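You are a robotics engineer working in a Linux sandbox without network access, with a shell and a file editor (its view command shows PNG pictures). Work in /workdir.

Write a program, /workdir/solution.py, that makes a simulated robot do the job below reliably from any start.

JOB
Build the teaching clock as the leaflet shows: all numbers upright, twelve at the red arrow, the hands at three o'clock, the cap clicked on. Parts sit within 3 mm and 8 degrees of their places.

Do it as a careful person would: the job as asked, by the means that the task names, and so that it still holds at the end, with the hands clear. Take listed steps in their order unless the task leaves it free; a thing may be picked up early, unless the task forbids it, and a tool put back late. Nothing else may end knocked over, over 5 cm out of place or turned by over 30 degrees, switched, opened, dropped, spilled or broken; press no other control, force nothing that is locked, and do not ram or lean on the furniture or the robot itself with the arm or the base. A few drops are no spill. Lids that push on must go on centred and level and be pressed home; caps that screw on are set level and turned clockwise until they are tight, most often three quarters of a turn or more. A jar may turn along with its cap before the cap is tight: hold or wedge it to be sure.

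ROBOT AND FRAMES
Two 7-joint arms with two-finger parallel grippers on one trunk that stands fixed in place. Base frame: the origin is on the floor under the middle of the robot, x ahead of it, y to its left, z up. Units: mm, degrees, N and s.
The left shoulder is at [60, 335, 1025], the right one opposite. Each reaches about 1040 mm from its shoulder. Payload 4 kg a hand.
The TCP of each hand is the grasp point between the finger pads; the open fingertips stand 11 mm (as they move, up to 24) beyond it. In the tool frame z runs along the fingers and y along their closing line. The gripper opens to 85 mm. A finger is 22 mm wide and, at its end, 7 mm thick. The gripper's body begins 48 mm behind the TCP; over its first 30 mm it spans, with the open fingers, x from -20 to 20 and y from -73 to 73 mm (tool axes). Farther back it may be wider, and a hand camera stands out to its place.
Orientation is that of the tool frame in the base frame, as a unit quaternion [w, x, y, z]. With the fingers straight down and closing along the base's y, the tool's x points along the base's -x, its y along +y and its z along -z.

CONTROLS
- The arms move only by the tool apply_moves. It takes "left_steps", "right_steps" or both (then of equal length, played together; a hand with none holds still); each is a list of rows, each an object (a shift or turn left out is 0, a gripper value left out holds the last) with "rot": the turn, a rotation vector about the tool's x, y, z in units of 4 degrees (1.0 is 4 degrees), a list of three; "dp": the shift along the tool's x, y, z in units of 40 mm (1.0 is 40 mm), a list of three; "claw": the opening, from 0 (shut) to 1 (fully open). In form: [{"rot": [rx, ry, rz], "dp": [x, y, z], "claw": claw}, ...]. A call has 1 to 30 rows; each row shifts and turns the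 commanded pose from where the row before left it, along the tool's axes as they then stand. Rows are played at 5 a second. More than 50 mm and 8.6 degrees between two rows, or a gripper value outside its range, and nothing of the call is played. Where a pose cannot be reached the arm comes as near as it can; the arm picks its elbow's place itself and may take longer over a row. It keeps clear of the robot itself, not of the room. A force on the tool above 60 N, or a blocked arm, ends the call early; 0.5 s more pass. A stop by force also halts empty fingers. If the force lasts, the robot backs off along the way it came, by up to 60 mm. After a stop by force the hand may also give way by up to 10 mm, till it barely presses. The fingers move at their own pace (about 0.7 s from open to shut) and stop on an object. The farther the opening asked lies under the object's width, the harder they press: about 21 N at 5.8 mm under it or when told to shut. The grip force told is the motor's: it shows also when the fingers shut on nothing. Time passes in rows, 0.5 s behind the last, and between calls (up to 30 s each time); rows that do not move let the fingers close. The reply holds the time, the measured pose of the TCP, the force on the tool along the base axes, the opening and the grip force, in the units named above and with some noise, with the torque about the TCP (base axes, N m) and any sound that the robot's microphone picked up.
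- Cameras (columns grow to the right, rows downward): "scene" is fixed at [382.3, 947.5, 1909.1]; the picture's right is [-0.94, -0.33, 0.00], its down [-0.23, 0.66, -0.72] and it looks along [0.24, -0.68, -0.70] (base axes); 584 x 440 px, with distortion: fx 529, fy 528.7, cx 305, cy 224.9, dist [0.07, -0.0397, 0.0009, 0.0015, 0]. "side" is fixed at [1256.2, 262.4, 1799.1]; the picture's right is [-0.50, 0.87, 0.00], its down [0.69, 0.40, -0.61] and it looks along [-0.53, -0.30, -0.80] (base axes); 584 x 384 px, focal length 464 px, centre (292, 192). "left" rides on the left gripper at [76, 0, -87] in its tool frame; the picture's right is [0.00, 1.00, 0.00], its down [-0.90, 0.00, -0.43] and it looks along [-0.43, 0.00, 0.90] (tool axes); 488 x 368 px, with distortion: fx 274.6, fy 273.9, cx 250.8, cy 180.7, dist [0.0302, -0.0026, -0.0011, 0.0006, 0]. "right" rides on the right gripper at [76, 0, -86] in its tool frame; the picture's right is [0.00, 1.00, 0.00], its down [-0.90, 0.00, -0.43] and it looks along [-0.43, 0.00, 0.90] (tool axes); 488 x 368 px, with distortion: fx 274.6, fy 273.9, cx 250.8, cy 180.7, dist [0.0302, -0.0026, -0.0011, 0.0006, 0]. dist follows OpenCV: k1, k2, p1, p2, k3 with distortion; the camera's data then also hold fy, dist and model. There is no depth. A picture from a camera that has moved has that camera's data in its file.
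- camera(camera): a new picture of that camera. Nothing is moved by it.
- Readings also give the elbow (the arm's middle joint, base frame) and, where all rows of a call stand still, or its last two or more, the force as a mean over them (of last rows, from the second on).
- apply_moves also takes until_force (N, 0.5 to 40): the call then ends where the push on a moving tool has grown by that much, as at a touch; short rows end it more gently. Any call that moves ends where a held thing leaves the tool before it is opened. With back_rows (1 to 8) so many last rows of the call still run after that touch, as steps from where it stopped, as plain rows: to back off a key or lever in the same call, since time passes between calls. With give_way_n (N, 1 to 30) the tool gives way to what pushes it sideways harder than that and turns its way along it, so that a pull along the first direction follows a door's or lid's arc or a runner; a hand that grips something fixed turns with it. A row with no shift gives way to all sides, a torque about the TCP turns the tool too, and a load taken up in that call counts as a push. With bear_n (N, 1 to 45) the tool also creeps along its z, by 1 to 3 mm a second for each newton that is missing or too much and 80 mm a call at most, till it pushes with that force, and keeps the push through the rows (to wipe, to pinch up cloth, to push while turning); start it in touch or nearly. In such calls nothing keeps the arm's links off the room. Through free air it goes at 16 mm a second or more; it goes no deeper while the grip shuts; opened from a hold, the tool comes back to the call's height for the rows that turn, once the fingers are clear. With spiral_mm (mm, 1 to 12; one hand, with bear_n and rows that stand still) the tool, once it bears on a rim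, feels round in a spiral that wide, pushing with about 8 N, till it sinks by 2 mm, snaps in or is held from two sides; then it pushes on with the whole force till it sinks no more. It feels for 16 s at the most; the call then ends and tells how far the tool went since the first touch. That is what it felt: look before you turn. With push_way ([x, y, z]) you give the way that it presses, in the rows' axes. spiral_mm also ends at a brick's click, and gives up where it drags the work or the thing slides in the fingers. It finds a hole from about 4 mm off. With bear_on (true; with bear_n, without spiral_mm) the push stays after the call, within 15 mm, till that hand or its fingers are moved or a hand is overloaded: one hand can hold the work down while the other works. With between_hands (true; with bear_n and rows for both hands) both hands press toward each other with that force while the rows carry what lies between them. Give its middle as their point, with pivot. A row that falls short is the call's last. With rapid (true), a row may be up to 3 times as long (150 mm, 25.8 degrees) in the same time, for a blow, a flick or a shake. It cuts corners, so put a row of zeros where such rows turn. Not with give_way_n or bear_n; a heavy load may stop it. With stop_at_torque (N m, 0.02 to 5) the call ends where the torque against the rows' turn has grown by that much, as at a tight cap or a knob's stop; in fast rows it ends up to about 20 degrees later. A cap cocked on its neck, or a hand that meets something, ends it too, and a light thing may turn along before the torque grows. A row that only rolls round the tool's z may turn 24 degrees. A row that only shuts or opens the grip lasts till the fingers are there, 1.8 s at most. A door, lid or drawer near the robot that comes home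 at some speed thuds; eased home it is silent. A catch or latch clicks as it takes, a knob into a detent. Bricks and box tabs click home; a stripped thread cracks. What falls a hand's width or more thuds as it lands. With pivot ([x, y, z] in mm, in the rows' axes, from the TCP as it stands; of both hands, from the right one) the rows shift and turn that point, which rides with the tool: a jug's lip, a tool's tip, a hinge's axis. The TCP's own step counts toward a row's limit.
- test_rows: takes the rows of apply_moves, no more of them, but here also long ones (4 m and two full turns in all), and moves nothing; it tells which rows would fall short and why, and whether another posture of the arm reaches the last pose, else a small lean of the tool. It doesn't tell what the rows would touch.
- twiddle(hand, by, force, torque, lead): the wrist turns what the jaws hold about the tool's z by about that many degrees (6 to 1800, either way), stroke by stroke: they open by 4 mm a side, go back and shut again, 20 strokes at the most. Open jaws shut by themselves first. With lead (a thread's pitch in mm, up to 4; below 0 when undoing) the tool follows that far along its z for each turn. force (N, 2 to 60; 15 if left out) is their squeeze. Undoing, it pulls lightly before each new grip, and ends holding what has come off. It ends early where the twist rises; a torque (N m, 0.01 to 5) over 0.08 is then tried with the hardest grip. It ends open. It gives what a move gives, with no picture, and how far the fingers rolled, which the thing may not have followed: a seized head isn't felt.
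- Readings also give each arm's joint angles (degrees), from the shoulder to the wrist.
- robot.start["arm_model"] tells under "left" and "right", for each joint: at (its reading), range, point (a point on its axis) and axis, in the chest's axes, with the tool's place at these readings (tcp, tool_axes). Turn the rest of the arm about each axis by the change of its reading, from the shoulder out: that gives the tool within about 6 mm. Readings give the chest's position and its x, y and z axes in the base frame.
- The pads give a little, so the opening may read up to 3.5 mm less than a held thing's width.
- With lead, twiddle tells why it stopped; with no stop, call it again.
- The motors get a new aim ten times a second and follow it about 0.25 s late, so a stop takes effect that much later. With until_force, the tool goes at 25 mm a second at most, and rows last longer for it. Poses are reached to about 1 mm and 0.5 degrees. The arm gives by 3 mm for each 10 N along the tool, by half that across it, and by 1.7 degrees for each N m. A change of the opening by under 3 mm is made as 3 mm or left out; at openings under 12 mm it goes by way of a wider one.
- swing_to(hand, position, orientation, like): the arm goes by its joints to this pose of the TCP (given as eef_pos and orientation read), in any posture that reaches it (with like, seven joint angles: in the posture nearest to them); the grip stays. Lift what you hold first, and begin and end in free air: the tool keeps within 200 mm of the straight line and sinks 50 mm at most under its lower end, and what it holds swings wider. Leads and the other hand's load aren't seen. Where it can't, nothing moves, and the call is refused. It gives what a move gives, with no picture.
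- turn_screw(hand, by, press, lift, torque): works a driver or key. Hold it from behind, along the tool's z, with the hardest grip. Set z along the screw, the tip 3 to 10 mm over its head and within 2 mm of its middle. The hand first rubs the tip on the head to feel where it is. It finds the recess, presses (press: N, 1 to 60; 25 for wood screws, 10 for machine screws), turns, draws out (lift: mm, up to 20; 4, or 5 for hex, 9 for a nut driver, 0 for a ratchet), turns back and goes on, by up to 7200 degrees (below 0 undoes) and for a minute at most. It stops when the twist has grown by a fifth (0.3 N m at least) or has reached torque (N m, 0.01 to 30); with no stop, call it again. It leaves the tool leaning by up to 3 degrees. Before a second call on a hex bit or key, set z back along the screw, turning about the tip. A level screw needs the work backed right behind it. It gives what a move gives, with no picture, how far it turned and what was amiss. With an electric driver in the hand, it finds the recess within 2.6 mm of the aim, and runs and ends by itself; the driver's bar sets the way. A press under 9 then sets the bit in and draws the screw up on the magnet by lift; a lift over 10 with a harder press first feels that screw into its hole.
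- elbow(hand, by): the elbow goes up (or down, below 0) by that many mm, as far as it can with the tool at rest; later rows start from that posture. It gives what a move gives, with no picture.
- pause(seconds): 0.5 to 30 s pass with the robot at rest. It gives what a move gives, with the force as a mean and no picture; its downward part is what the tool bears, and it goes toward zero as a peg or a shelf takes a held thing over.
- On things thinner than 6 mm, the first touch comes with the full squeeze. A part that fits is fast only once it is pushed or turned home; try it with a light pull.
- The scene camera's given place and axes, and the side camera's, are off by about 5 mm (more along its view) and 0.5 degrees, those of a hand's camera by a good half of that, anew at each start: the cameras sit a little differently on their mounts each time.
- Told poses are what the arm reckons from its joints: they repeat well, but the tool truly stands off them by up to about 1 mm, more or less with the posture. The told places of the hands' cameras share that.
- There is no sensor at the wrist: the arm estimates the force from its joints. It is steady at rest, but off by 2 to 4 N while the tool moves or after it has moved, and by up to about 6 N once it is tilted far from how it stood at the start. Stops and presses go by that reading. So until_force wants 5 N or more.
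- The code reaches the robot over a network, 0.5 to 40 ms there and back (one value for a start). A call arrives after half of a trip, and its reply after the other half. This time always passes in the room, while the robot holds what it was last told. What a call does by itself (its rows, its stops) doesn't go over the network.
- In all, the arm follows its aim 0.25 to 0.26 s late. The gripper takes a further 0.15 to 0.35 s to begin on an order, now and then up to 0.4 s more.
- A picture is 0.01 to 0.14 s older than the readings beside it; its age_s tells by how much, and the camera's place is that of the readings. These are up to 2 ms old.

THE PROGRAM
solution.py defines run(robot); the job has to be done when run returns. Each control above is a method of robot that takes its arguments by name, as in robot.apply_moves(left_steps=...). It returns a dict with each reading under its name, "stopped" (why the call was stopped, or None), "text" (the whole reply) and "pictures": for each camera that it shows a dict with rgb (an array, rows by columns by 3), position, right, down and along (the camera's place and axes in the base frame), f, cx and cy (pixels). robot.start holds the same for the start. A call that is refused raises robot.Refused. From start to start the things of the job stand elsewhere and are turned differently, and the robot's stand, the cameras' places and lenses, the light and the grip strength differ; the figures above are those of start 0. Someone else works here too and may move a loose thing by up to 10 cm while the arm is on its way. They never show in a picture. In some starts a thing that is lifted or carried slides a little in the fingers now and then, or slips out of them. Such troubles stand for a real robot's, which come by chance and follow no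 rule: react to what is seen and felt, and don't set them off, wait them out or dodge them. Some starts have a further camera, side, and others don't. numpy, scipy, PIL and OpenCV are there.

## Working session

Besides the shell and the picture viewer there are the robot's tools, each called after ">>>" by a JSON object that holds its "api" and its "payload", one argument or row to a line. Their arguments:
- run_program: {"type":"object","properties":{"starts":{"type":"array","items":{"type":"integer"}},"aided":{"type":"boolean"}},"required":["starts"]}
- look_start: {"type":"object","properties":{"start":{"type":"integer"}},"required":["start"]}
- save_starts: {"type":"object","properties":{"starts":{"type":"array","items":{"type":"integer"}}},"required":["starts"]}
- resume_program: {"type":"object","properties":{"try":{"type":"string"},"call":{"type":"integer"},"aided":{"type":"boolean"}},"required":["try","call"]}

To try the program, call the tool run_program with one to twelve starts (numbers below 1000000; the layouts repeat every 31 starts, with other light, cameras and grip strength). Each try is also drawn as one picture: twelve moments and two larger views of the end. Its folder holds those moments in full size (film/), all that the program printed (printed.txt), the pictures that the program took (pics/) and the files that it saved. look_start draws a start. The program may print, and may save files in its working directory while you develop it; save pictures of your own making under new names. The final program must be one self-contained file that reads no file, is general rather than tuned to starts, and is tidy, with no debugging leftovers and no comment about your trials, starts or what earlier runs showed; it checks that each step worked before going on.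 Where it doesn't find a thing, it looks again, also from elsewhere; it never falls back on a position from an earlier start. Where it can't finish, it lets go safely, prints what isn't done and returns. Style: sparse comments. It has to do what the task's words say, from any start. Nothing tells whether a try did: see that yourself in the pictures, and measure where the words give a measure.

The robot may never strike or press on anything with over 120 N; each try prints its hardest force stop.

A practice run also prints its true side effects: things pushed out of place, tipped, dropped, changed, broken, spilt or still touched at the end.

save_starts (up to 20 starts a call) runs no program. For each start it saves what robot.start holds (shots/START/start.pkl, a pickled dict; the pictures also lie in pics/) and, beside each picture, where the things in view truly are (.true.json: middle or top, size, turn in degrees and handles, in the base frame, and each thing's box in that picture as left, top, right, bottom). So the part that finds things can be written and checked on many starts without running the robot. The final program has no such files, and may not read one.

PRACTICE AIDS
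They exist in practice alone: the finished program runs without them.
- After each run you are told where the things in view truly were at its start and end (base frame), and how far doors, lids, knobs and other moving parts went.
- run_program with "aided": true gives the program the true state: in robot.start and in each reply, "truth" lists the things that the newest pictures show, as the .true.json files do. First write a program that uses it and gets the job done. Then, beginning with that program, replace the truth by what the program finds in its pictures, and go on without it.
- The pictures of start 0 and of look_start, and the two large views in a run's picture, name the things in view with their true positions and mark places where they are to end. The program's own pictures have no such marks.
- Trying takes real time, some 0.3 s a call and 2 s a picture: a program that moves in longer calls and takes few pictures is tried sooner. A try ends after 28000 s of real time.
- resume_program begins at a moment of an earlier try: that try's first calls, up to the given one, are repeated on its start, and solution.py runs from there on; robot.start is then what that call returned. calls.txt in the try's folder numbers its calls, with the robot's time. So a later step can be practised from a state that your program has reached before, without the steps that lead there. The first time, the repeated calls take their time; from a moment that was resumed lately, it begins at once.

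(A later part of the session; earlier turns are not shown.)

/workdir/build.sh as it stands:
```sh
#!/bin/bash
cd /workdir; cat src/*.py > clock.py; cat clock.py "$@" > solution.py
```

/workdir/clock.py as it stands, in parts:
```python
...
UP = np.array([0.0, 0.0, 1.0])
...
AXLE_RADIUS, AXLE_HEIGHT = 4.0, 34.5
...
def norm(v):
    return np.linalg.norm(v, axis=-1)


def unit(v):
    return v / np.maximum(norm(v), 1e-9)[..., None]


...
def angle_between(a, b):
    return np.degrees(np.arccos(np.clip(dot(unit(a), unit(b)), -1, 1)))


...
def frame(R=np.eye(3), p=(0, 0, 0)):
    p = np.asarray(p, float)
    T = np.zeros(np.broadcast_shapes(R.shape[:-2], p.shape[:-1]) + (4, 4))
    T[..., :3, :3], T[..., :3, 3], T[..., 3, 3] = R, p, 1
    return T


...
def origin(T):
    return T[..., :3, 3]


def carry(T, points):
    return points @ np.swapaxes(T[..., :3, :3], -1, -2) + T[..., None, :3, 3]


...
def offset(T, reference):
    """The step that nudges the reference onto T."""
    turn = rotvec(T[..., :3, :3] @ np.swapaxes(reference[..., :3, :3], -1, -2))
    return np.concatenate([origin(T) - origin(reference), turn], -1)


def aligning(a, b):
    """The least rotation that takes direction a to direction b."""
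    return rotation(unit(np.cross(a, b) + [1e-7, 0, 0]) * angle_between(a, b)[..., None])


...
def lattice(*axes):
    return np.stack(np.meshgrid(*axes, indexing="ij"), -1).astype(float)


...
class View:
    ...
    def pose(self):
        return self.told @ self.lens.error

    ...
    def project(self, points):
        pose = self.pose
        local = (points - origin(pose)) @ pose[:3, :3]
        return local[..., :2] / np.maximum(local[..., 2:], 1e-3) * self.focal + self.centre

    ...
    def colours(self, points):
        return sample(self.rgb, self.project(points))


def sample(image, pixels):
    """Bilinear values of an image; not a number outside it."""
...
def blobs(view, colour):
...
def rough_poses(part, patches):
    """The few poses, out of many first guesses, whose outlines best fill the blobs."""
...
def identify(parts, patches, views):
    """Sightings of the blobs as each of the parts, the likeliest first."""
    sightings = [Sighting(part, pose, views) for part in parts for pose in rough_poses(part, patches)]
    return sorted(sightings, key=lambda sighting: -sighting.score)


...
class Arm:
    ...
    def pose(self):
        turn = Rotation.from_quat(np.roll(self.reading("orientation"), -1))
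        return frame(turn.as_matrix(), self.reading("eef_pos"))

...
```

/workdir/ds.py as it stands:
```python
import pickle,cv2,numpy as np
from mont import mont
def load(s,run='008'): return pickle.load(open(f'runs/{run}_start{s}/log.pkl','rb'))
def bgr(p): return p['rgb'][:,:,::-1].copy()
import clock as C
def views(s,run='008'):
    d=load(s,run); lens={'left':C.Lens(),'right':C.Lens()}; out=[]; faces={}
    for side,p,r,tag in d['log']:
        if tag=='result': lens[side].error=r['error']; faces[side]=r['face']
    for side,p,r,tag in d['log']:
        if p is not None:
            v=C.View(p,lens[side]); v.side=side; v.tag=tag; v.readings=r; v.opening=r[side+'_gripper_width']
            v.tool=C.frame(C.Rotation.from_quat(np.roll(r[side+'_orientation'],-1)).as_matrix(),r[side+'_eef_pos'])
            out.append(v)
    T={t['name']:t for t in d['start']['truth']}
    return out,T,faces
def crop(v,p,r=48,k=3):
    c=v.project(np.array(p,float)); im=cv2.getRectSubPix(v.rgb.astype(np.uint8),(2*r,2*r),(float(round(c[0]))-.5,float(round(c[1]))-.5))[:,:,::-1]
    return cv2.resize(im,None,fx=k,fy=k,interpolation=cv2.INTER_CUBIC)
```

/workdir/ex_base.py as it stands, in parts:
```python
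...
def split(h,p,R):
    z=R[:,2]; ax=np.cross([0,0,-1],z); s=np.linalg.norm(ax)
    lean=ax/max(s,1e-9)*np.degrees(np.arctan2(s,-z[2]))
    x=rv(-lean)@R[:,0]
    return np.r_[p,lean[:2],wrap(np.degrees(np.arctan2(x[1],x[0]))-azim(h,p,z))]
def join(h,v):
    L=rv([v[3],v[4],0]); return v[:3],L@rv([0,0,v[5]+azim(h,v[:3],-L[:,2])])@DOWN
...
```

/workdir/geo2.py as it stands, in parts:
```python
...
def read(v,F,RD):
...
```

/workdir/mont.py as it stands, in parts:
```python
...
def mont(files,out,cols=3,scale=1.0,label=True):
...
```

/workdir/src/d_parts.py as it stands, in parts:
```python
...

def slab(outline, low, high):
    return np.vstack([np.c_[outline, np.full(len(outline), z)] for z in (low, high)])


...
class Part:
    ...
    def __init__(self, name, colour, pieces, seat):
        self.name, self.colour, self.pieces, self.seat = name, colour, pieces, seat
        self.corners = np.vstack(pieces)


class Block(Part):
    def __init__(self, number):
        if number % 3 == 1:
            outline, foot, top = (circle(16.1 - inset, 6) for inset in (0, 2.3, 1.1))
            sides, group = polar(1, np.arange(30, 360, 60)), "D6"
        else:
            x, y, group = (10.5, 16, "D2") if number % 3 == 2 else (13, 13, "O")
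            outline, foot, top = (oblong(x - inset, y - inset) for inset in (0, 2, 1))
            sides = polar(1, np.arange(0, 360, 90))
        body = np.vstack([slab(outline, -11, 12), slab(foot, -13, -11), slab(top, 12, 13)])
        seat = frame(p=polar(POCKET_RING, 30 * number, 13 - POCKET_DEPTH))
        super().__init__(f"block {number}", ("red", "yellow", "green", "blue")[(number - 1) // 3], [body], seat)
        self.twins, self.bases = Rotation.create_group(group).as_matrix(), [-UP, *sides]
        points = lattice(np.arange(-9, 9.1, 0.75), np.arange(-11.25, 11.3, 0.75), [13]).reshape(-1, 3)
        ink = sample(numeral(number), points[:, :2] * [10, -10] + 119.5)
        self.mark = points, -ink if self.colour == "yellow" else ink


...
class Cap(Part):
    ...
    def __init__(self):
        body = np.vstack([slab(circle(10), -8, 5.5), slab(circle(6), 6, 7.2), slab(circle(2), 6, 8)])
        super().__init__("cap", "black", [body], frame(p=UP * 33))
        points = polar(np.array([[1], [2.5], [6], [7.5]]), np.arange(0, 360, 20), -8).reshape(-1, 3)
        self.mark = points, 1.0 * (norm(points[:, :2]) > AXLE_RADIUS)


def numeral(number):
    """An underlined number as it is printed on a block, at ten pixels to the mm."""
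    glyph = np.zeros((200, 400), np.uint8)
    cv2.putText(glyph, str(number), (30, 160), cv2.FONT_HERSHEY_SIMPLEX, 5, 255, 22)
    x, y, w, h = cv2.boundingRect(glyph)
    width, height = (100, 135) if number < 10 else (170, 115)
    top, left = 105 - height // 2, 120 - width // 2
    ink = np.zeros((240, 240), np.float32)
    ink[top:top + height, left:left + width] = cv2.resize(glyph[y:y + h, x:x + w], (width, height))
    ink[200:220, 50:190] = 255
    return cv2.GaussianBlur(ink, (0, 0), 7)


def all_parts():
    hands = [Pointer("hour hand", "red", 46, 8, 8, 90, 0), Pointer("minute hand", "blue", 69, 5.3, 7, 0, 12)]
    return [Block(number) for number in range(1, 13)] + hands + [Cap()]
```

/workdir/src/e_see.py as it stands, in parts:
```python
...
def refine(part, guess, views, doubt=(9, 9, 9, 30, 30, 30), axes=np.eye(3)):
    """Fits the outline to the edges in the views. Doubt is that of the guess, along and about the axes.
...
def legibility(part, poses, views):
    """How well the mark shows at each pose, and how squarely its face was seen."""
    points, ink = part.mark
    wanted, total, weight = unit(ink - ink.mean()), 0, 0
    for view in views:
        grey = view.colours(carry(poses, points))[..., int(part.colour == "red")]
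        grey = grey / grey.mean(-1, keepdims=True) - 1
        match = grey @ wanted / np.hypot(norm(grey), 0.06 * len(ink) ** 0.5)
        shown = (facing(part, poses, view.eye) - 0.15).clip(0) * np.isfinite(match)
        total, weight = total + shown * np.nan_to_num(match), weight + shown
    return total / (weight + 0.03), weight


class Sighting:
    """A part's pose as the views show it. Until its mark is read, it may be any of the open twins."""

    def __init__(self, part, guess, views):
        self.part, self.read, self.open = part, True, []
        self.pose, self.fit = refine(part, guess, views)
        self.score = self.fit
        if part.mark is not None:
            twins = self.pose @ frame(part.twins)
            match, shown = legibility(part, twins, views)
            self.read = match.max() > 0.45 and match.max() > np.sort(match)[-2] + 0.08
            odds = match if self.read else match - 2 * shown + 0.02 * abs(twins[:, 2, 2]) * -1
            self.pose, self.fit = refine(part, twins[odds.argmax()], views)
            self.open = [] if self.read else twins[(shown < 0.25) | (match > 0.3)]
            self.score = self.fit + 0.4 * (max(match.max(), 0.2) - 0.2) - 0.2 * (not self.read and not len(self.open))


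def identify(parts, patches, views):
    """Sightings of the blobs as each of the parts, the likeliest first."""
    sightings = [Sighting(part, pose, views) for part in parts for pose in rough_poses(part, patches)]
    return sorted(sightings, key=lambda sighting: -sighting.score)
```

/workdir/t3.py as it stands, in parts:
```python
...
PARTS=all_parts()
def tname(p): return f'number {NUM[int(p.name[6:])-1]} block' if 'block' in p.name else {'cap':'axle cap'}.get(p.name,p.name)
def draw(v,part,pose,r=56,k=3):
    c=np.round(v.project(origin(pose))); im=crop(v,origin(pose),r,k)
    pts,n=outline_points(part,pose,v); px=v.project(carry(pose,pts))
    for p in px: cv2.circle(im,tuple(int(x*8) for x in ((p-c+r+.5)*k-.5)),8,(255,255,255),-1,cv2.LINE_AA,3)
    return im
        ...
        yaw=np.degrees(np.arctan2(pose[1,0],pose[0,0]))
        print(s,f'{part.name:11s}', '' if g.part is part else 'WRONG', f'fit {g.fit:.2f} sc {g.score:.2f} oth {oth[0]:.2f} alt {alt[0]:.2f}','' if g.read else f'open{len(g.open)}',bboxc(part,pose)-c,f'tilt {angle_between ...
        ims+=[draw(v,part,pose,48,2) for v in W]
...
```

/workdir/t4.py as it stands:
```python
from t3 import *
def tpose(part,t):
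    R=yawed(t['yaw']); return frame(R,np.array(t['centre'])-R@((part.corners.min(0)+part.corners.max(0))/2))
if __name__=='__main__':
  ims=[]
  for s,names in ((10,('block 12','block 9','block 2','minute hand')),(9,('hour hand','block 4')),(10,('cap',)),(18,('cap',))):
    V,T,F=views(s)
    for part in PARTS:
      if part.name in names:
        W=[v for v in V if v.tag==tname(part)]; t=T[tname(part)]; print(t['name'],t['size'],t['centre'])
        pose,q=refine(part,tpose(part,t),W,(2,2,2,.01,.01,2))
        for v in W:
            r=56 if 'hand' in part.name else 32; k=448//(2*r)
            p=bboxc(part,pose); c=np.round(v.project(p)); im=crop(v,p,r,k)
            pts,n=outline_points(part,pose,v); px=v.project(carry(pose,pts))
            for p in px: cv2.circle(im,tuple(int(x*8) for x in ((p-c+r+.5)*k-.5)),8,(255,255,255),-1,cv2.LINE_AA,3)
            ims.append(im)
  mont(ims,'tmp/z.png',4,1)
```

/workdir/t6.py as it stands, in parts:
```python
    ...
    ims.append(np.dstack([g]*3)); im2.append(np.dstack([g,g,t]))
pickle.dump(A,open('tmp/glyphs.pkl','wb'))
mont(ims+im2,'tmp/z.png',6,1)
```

View /workdir/tmp/z.png

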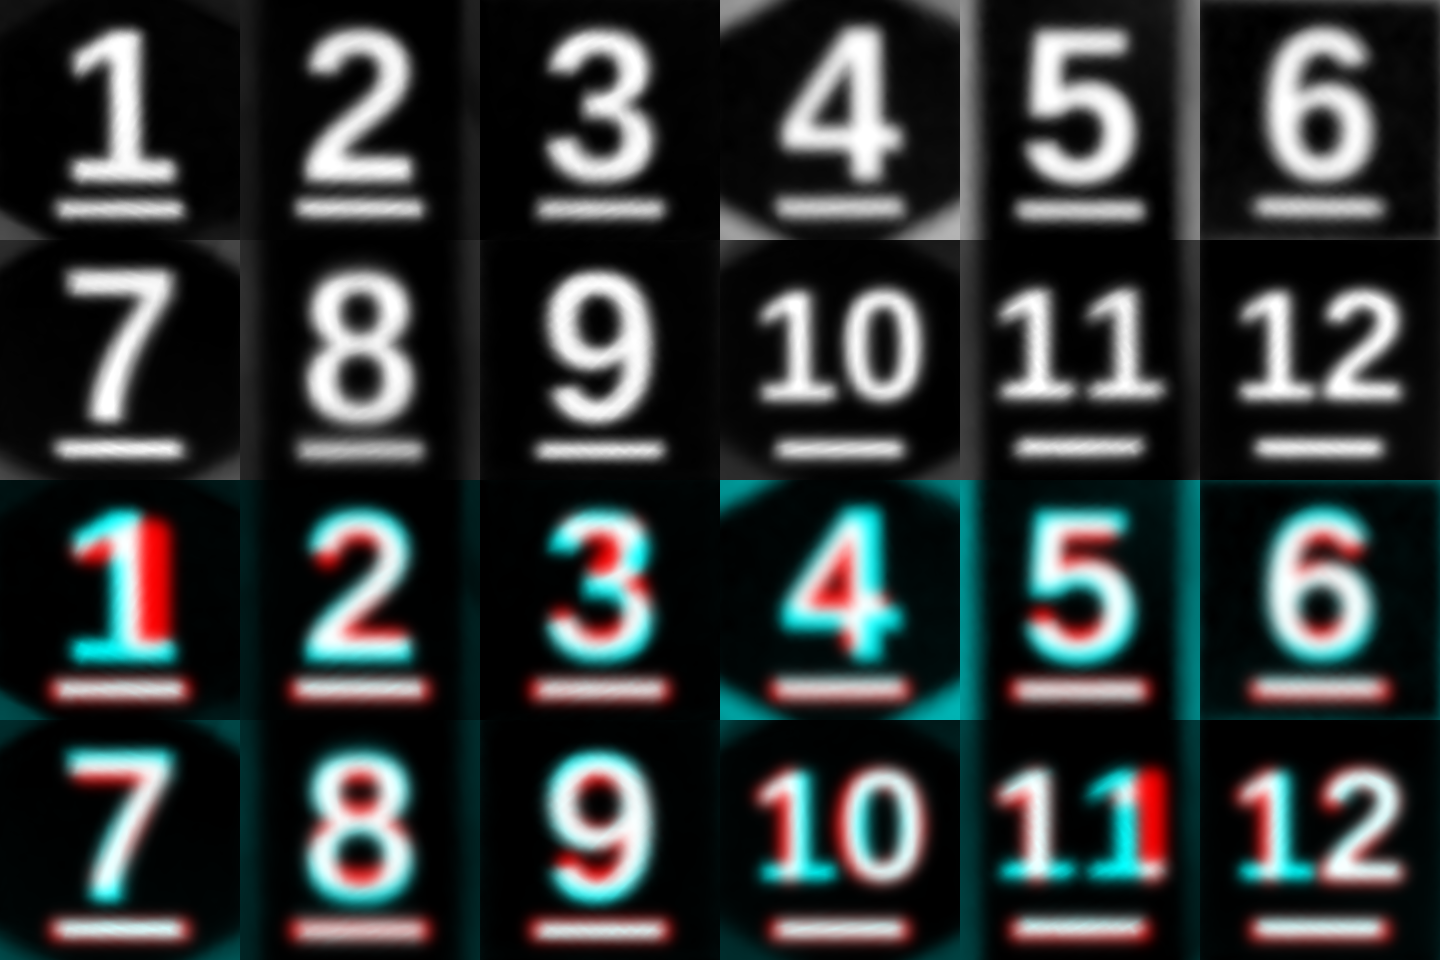

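```bash
cd /workdir && python3 - <<'E'
import pickle,cv2,numpy as np
A=pickle.load(open('tmp/glyphs.pkl','rb'))
D={n:cv2.resize(A[n][28:184,60:180].astype(np.float32),(10,15),interpolation=cv2.INTER_AREA) for n in range(1,10)}
D[0]=cv2.resize(A[10][49:163,120:208].astype(np.float32),(10,15),interpolation=cv2.INTER_AREA)
rows=[' '.join(''.join('#' if x>.62 else '+' if x>.3 else '.' for x in D[n][r]) for n in range(10)) for r in range(15)]
font='DIGITS = """\n'+'\n'.join(rows)+'\n"""\n\n\n'
print(font)
p='src/d_parts.py'; s=open(p).read()
a=s.index('def numeral'); b=s.index('def all_parts')
s=s[:a]+'''def numeral(number):
    """An underlined number as it is printed on a block, at ten pixels to the mm."""
    font = np.float32([[".+#".index(c) for c in row] for row in DIGITS.split()]).reshape(15, 10, 10)
    glyphs = np.hstack([font[:, int(digit)] for digit in str(number)])
    width, height = (120, 156) if number < 10 else (176, 114)
    top, left = 106 - height // 2, 120 - width // 2
    ink = np.zeros((240, 240), np.float32)
    ink[top:top + height, left:left + width] = cv2.resize(glyphs, (width, height))
    ink[200:218, 55:185] = 2
    return cv2.GaussianBlur(ink, (0, 0), 6)


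'''+s[b:]
s=s.replace('def slab(',font+'def slab(',1)
s=s.replace("np.arange(-9, 9.1, 0.75)","np.arange(-8.25, 8.3, 0.75)")
s=s.replace('''        self.mark = points, -ink if''','''        inside = points[:, :2] @ np.transpose(sides)[:2] < (outline @ np.transpose(sides)[:2]).max(0) - 2
        points, ink = points[inside.all(1)], ink[inside.all(1)]
        self.mark = points, -ink if''')
s=s.replace('''        self.corners = np.vstack(pieces)
''','''        self.corners = np.vstack(pieces)

    def levelled(self, pose):
        """The pose turned the least way to rest on a face, and the angle of that turn."""
        bases = np.reshape(self.twins @ np.transpose(self.bases), (-1, 3, len(self.bases)))
        bases = pose[:3, :3] @ np.hstack(bases)
        lowest = bases[:, bases[2].argmin()]
        return frame(aligning(lowest, -UP) @ pose[:3, :3], origin(pose)), angle_between(lowest, -UP)
''')
s=s.replace('''        self.mark = points, 1.0 * (norm(points[:, :2]) > AXLE_RADIUS)
''','''        self.mark = points, 1.0 * (norm(points[:, :2]) > AXLE_RADIUS)

    def levelled(self, pose):
        axis = pose[:3, 2]
        level = unit(axis * ([0, 0, 1] if abs(axis[2]) > 0.7 else [1, 1, 0]))
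        return frame(aligning(axis, level) @ pose[:3, :3], origin(pose)), angle_between(axis, level) / 3
''')
open(p,'w').write(s)
p='src/e_see.py'; s=open(p).read()
a=s.index('class Sighting'); b=s.index('def identify')
s=s[:a]+'''class Sighting:
    """A part's pose as the views show it. Until its mark is read, it may be any of the open twins."""

    def __init__(self, part, guess, views):
        self.part, self.read, self.open = part, True, []
        self.pose, self.fit = refine(part, guess, views)
        bonus = 0
        if part.mark is not None:
            twins = self.pose @ frame(part.twins)
            match, shown = legibility(part, twins, views)
            self.read = match.max() > max(0.5, np.sort(match)[-2] + 0.08)
            odds = match if self.read else match - 2 * shown * (match < 0.35) - 0.02 * abs(twins[:, 2, 2])
            self.pose, self.fit = refine(part, twins[odds.argmax()], views)
            self.open = [] if self.read else twins[(shown < 0.25) | (match > 0.35)]
            bonus = 0.4 * max(match.max() - 0.25, 0) if self.read or len(self.open) else -0.2
        level, tilt = part.levelled(self.pose)
        self.level = False
        if tilt < 10:
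            level, fit = refine(part, level, views, (9, 9, 9, 0.01, 0.01, 30))
            if fit > self.fit - 0.05 or tilt < 3:
                self.pose, self.fit, self.level = level, fit, True
        self.score = self.fit + bonus + 0.04 * self.level


'''+s[b:]
open(p,'w').write(s)
E
./build.sh ex_collect.py; python3 t3.py | awk '{ if ($0 ~ /open|WRONG|cap|hand|block 6|block 1 /) print }'; python3 t3.py | grep -c 'tilt 0.0/0'; python3 t3.py | grep '/0 ' | grep -v 'tilt 0.0/0'
```

```text
DIGITS = """
..++##++.. ...++#+... ..++##++.. ...+##++.. .....+##+. .+#####++. ...+###+.. .+######+. ...++++... ...++++...
.+######.. ..+####... .+######+. .+######+. ....+###+. .########. ..######+. +########+ .+######+. ..#####+..
.+##++##+. .+#####... .###++###. .###++###. ....####+. .###+++++. .+###+##+. .+++++###+ .###++###. .#######+.
.##+..###. .##+##+... .##+..+##. .##+..+##. ...+####+. .##+...... .###..+++. ......+##. .##+..+##. .##+..###.
+##+..+##. .+..##+... .++...+##. ..+...+##. ..+##+##+. .##+...... .##+...... ......##+. .##+..+##. +##...+##.
+##+..+##+ ....##+... ......###. ......###. ..+#++##+. .###+##+.. +##+++++.. .....+##.. .###..###. +##...+##+
+##+..+##+ ....###... .....+##+. ....+###+. .+##.+##+. .#######+. +#######+. ....+##+.. .+######+. +##+..+##+
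+##+..+##+ ....###... ....+###.. ...+###+.. .+#+..##+. .########. +###++###. ....+##... .+######+. .###++###+
+##+..+##+ ....###... ...+###... ....++##+. +##+.+##+. .+++..+##+ +##+..+##+ ...+##+... .+##++##+. .+#######+
+##+..+##+ ....###... ..+###.... ......+##+ +##++####+ ......+##+ +##+..+##+ ...+##.... .##+..+##+ ..++#++##+
+##+..+##. ....###... .+###..... .++....##+ ########## ......+##+ +##+..+##+ ...###.... +##+..+##+ ......+##.
.##+.+###. ....###... .###+..... +##+..+##+ ++++#####+ +##+..+##+ .###..+##+ ...##+.... +##+..+##+ .++...+##.
.+######+. ..++###++. +####++++. .###++###. .....+##+. .###++###. .+#######. ..+##+.... .###++###. .###++##+.
..+####+.. .########+ +########+ .+######+. ......##+. .+######+. ..+#####+. ..+##+.... .+######+. .+#####+..
...++++... .+#######+ +#######+. ..++##++.. ......+++. ..+####+.. ...++#++.. ..+#+..... ..+####+.. ..+###+...
"""



5 block 1      fit 0.82 sc 1.13 oth 0.51 alt 0.00  [ 0.   0.2 -0.1] tilt 0.0/0 dy 0.1 t 0.6
5 block 6      fit 0.82 sc 0.98 oth 0.74 alt 0.00 open18 [-0.1 -0.6  0.4] tilt 0.0/0 dy -0.6 t 0.3
5 block 7      fit 0.84 sc 0.88 oth 0.59 alt 0.88 open12 [-0.2 -0.7 -0.2] tilt 90.0/90 dy -0.6 t 0.4
5 block 11     fit 0.72 sc 0.76 oth 0.61 alt 0.55 open4 [ 0.4 -0.   0.6] tilt 90.0/90 dy 171.3 t 0.7
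5 hour hand    fit 0.78 sc 0.82 oth 0.36 alt 0.68  [ 0.2 -1.3  1.2] tilt 0.0/0 dy 0.6 t 0.6
5 minute hand  fit 0.86 sc 0.90 oth 0.35 alt 0.67  [-0.6  0.6  1.2] tilt 0.0/0 dy -0.2 t 0.7
5 cap          fit 0.82 sc 0.99 oth 0.00 alt 0.99  [-1.  -0.2 -0.1] tilt 90.0/86 dy -10.4 t 0.2
9 block 1      fit 0.73 sc 0.96 oth 0.43 alt 0.46  [-0.2 -0.3  0.4] tilt 25.2/24 dy -1.0 t 0.6
9 block 6      fit 0.79 sc 1.00 oth 0.58 alt 0.00  [ 0.4 -0.3  1. ] tilt 23.5/22 dy 0.5 t 0.4
9 hour hand    fit 0.82 sc 0.86 oth 0.30 alt 0.69  [0.6 0.3 0.4] tilt 0.0/0 dy 0.9 t 0.6
9 minute hand  fit 0.85 sc 0.89 oth 0.35 alt 0.72  [ 0.2 -0.6  0.5] tilt 0.0/0 dy 0.1 t 0.6
9 cap          fit 0.94 sc 0.98 oth 0.00 alt 0.98 open1 [0.5 0.4 2.7] tilt 0.0/180 dy 56.6 t 0.3
10 block 1      fit 0.85 sc 1.14 oth 0.57 alt 0.00  [ 1.1  0.  -0.1] tilt 0.0/0 dy -0.2 t 0.6
10 block 6      fit 0.82 sc 1.08 oth 0.80 alt 0.00  [ 0.9 -0.5  0.1] tilt 0.0/0 dy 0.0 t 0.4
10 hour hand    fit 0.81 sc 0.81 oth 0.31 alt 0.70  [0.2 0.  1.3] tilt 26.4/25 dy 0.8 t 0.6
10 minute hand  fit 0.83 sc 0.87 oth 0.36 alt 0.66  [ 0.4 -0.1  0.1] tilt 0.0/0 dy -0.5 t 0.6
10 cap          fit 0.99 sc 1.03 oth 0.00 alt 1.03 open1 [ 0.9  0.4 -0.4] tilt 0.0/0 dy -152.3 t 0.2
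18 block 1      fit 0.76 sc 0.98 oth 0.53 alt 0.00  [ 0.3 -0.6  0.1] tilt 90.0/90 dy -13.8 t 0.6
18 block 3      fit 0.72 sc 0.76 oth 0.59 alt 0.61 open16 [-0.1 -0.5  0.3] tilt 90.0/90 dy 108.4 t 0.7
18 block 6      fit 0.86 sc 1.12 oth 0.79 alt 0.00  [ 1.  -0.   0.1] tilt 0.0/0 dy -0.8 t 0.5
18 block 9      fit 0.78 sc 0.82 oth 0.65 alt 0.00 open12 [-0.6  0.3 -0.1] tilt 90.0/90 dy -113.5 t 0.5
18 hour hand    fit 0.73 sc 0.73 oth 0.27 alt 0.59  [ 0.7  0.6 -0.4] tilt 19.9/20 dy 0.5 t 0.5
18 minute hand  fit 0.82 sc 0.86 oth 0.30 alt 0.69  [ 0.1 -0.8  0. ] tilt 0.0/0 dy -0.2 t 0.6
18 cap          fit 0.91 sc 0.96 oth 0.00 alt 0.96 open1 [ 0.4 -0.1 -1.1] tilt 0.0/0 dy 32.1 t 0.2
42
18 block 5      fit 0.76 sc 0.98 oth 0.45 alt 0.47  [ 0.   0.4 -0.4] tilt 3.6/0 dy 1.1 t 0.6
```

```bash
cd /workdir && cat > t7.py <<'E'
from t4 import *
np.set_printoptions(precision=2)
V,T,F=views(5); part=PARTS[5]; t=T[tname(part)]
W=[v for v in V if v.tag==tname(part)]
pose,q=refine(part,tpose(part,t),W); print(offset(pose,tpose(part,t)))
tw=pose@frame(part.twins); m,s=legibility(part,tw,W); print(np.sort(m)[::-1][:6])
B=[[b for b in blobs(v,part.colour) if norm(b.middle-v.project(np.array(t['centre'])))<25][0] for v in W]
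for g in rough_poses(part,B):
    p,q=refine(part,g,W); tw=p@frame(part.twins); m,s=legibility(part,tw,W); o=offset(tw,pose); print(q,np.sort(m)[::-1][:6],o[norm(o).argmin()])
E
python3 t7.py
```

```text
[-0.09 -0.59  0.52  1.07  3.37 -1.63]
[0.76 0.57 0.26 0.16 0.11 0.03]
0.8090291583836705 [0.53 0.52 0.25 0.21 0.12 0.03] [ 0.2  -0.41  0.5   1.02  1.94 -0.21]
```

```bash
cd /workdir && python3 - <<'E'
p='src/e_see.py'; s=open(p).read()
s=s.replace('''    wanted, total, weight = unit(ink - ink.mean()), 0, 0
    for view in views:
        grey = view.colours(carry(poses, points))[..., int(part.colour == "red")]
        grey = grey / grey.mean(-1, keepdims=True) - 1
        match = grey @ wanted / np.hypot(norm(grey), 0.06 * len(ink) ** 0.5)
''','''    shifts = lattice(*[np.linspace(-1.2, 1.2, 5)] * 2, [0]).reshape(-1, 1, 1, 3)
    wanted, total, weight = unit(ink - ink.mean()), 0, 0
    for view in views:
        grey = view.colours(carry(poses, points + shifts))[..., int(part.colour == "red")]
        grey = grey / grey.mean(-1, keepdims=True) - 1
        match = (grey @ wanted / np.hypot(norm(grey), 0.06 * len(ink) ** 0.5)).max(0)
''')
s=s.replace('''            match, shown = legibility(part, twins, views)
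''','''            if isinstance(part, Cap):
                twins[1] = refine(part, twins[1], views)[0]
            match, shown = legibility(part, twins, views)
            self.dbg = np.sort(match)[::-1][:2]
''').replace("max(0.5, np.sort(match)[-2] + 0.08)","max(0.55, np.sort(match)[-2] + 0.08)").replace("match < 0.35","match < 0.45").replace("match > 0.35","match > 0.45")
open(p,'w').write(s)
s=open('t3.py').read()
s=s.replace("'' if g.read else","np.round(100*getattr(g,'dbg',np.zeros(1))),'' if g.read else")
open('t3.py','w').write(s)
E
./build.sh ex_collect.py; python3 t3.py > tmp/o.txt; awk '{ if ($0 ~ /open|WRONG|cap|block 6|block 8|block 9/) print }' tmp/o.txt; grep -o '\[[0-9 ]*\. *[0-9 -]*\.\]' tmp/o.txt | tr '\n' ' '
```

```text
5 block 6      fit 0.82 sc 1.12 oth 0.74 alt 0.00 [88. 69.]  [-0.1 -0.6  0.4] tilt 0.0/0 dy -0.6 t 0.5
5 block 7      fit 0.84 sc 0.88 oth 0.64 alt 0.88 [6. 1.] open12 [-0.2 -0.7 -0.2] tilt 90.0/90 dy -0.6 t 0.8
5 block 8      fit 0.87 sc 1.14 oth 0.51 alt 0.72 [93. 65.]  [-0.1 -0.5 -1. ] tilt 22.3/23 dy -1.0 t 0.7
5 block 9      fit 0.91 sc 1.16 oth 0.80 alt 0.00 [77. 44.]  [-0.  -1.2 -0.1] tilt 90.0/90 dy -17.0 t 0.6
5 block 11     fit 0.72 sc 0.76 oth 0.61 alt 0.55 [0. 0.] open4 [ 0.4 -0.   0.6] tilt 90.0/90 dy 171.3 t 0.7
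5 cap          fit 0.83 sc 1.02 oth 0.00 alt 1.02 [62. 42.]  [-1.  -0.2 -0.1] tilt 90.0/86 dy -10.5 t 0.3
9 block 6      fit 0.79 sc 1.05 oth 0.58 alt 0.00 [88. 65.]  [ 0.4 -0.3  1. ] tilt 23.5/22 dy 0.5 t 0.6
9 block 8      fit 0.85 sc 1.16 oth 0.56 alt 0.78 [93. 58.]  [ 0.2  0.4 -0.1] tilt 0.0/0 dy 0.6 t 0.7
9 block 9      fit 0.84 sc 1.16 oth 0.71 alt 0.00 [95. 46.]  [ 0.5  0.5 -0.5] tilt 0.0/0 dy 0.9 t 0.5
9 cap          fit 0.95 sc 1.09 oth 0.00 alt 1.09 [51.  0.] open2 [0.5 0.4 0.3] tilt 180.0/180 dy -158.6 t 0.3
10 block 6      fit 0.82 sc 1.12 oth 0.80 alt 0.00 [90. 70.]  [ 0.9 -0.5  0.1] tilt 0.0/0 dy 0.0 t 0.4
10 block 8      fit 0.88 sc 1.20 oth 0.57 alt 0.81 [93. 61.]  [ 0.6 -0.1  0.1] tilt 0.0/0 dy 0.1 t 0.6
10 block 9      fit 0.83 sc 1.15 oth 0.75 alt 0.00 [95. 46.]  [ 0.4  0.3 -0.3] tilt 0.0/0 dy -0.3 t 0.5
10 cap          fit 0.99 sc 1.03 oth 0.00 alt 1.02 [  0. -10.] open1 [ 0.9  0.4 -0.4] tilt 0.0/0 dy 2.6 t 0.3
18 block 3      fit 0.72 sc 0.77 oth 0.59 alt 0.61 [26. 21.] open16 [-0.1 -0.5  0.3] tilt 90.0/90 dy 108.4 t 1.0
18 block 6      fit 0.86 sc 1.16 oth 0.79 alt 0.00 [90. 70.]  [ 1.  -0.   0.1] tilt 0.0/0 dy -0.8 t 0.5
18 block 8      fit 0.82 sc 1.14 oth 0.53 alt 0.58 [94. 70.]  [-0.3  0.1 -0.1] tilt 0.0/0 dy -0.5 t 0.6
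18 block 9      fit 0.78 sc 0.84 oth 0.65 alt 0.00 [30. 18.] open12 [-0.6  0.3 -0.1] tilt 90.0/90 dy -113.5 t 0.6
18 cap          fit 0.91 sc 1.00 oth 0.00 alt 1.00 [37.  0.] open1 [ 0.4 -0.1 -1.1] tilt 0.0/0 dy 32.1 t 0.3
[94. 55.] [87. 66.] [93. 41.] [91. 52.] [90. 61.] [88. 69.] [6. 1.] [93. 65.] [77. 44.] [95. 21.] [0. 0.] [94. 35.] [62. 42.] [94. 53.] [95. 61.] [93. 41.] [90. 53.] [91. 59.] [88. 65.] [93. 80.] [93. 58.] [95. 46.] [92. 21.] [94. 40.] [94. 32.] [51.  0.] [94. 55.] [95. 60.] [94. 38.] [90. 56.] [90. 61.] [90. 70.] [95. 81.] [93. 61.] [95. 46.] [93. 21.] [77. 61.] [93. 34.] [  0. -10.] [73. 53.] [93. 60.] [26. 21.] [90. 51.] [89. 59.] [90. 70.] [94. 80.] [94. 70.] [30. 18.] [92. 23.] [94. 41.] [93. 32.] [37.  0.] 
```

```bash
cd /workdir && cat > t7.py <<'E'
from t4 import *
np.set_printoptions(precision=2); ims=[]
G=lattice((np.arange(240)-119.5)/10,(119.5-np.arange(240))/10,[-8])[:,:,0].transpose(1,0,2)
for s in (5,9,18):
  V,T,F=views(s); part=PARTS[14]; t=T[tname(part)]
  W=[v for v in V if v.tag==tname(part)]
  B=[[b for b in blobs(v,part.colour) if norm(b.middle-v.project(np.array(t['centre'])))<25][0] for v in W]
  g=identify([part],B,W)[0]
  for v in W:
    ims+=[draw(v,part,g.pose,20,6),(v.colours(carry(g.pose,G))[...,::-1]*2).clip(0,255).astype(np.uint8)]
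    print(legibility(part,g.pose[None],[v]))
mont(ims,'tmp/z.png',4,1)
E
python3 t7.py
```

```text
(array([0.66]), array([0.25]))
(array([0.]), array([0.]))
(array([0.96]), array([0.73]))
(array([0.96]), array([0.71]))
(array([0.]), array([0.]))
(array([0.]), array([0.]))
```

View /workdir/tmp/z.png

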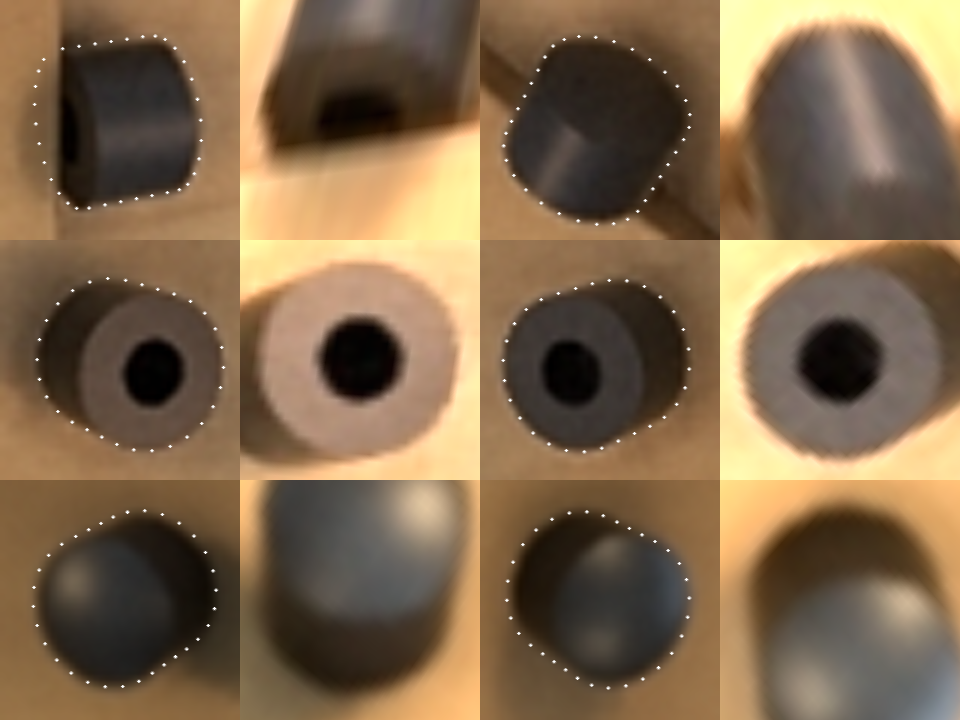

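```bash
cd /workdir && python3 - <<'E'
p='src/e_see.py'; s=open(p).read()
a=s.index('class Sighting'); b=s.index('def identify')
s=s[:a]+'''def settle(part, guess, views):
    """Refines a pose, taking it as resting on a face where that fits about as well."""
    pose, fit = refine(part, guess, views)
    level, tilt = part.levelled(pose)
    if tilt < 10:
        level, level_fit = refine(part, level, views, (9, 9, 9, 0.001, 0.001, 30))
        if level_fit > fit - 0.06 or tilt < 3.5:
            return level, level_fit + 0.04
    return pose, fit


class Sighting:
    """A part's pose as the views show it. Until its mark is read, it may be any of the open twins."""

    def __init__(self, part, guess, views):
        self.part, self.read, self.open = part, True, []
        self.pose, self.fit = settle(part, guess, views)
        self.score = self.fit
        if part.mark is not None:
            twins = self.pose @ frame(part.twins)
            if isinstance(part, Cap):
                twins[1] = settle(part, twins[1], views)[0]
            match, shown = legibility(part, twins, views)
            self.read = match.max() > max(0.68, np.sort(match)[-2] + 0.06)
            odds = match if self.read else match - 2 * shown * (match < 0.5) - 0.02 * abs(twins[:, 2, 2])
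            self.pose, self.fit = settle(part, twins[odds.argmax()], views)
            self.open = [] if self.read else twins[(shown < 0.25) | (match > 0.5)]
            self.score = self.fit + (0.4 * max(match.max() - 0.3, 0) if self.read or len(self.open) else -0.2)


'''+s[b:]
open(p,'w').write(s)
E
./build.sh ex_collect.py; cat > t8.py <<'E'
from t4 import *
ims=[]
for s in (5,9,10,18):
    V,T,F=views(s); W=[v for v in V if v.tag in('survey','cal','find')]
    fy=T['teaching clock face']['centre'][1]
    G=lattice(np.arange(1000,400,-2),np.arange(fy+640,fy-640,-2),[859])[:,:,0]
    tot=0;cnt=0; rgbs=[]
    for v in W:
        L=np.log(cv2.GaussianBlur(v.rgb,(0,0),1)+4); ch=(L[...,0]-L[...,2]).astype(np.float32)
        ok=cv2.erode(v.masks['wood'].astype(np.uint8),np.ones((5,5)))>0
        c=sample(np.where(ok,ch,np.nan).astype(np.float32),v.project(G)); rgbs.append(c)
    A=np.array(rgbs); off=np.zeros(len(A))
    import warnings; warnings.simplefilter('ignore')
    for i in range(5):
        m=np.nanmean(A-off[:,None,None],0); off=np.nan_to_num(np.nanmedian(A-m,(1,2)))
    m=m-np.nanmedian(m)
    ims.append(cv2.applyColorMap((np.nan_to_num(m,nan=-1)*600+128).clip(0,255).astype(np.uint8),cv2.COLORMAP_VIRIDIS))
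mont(ims,'tmp/z.png',2,1.4)
E
python3 t8.py
```

```text
(no output)
```

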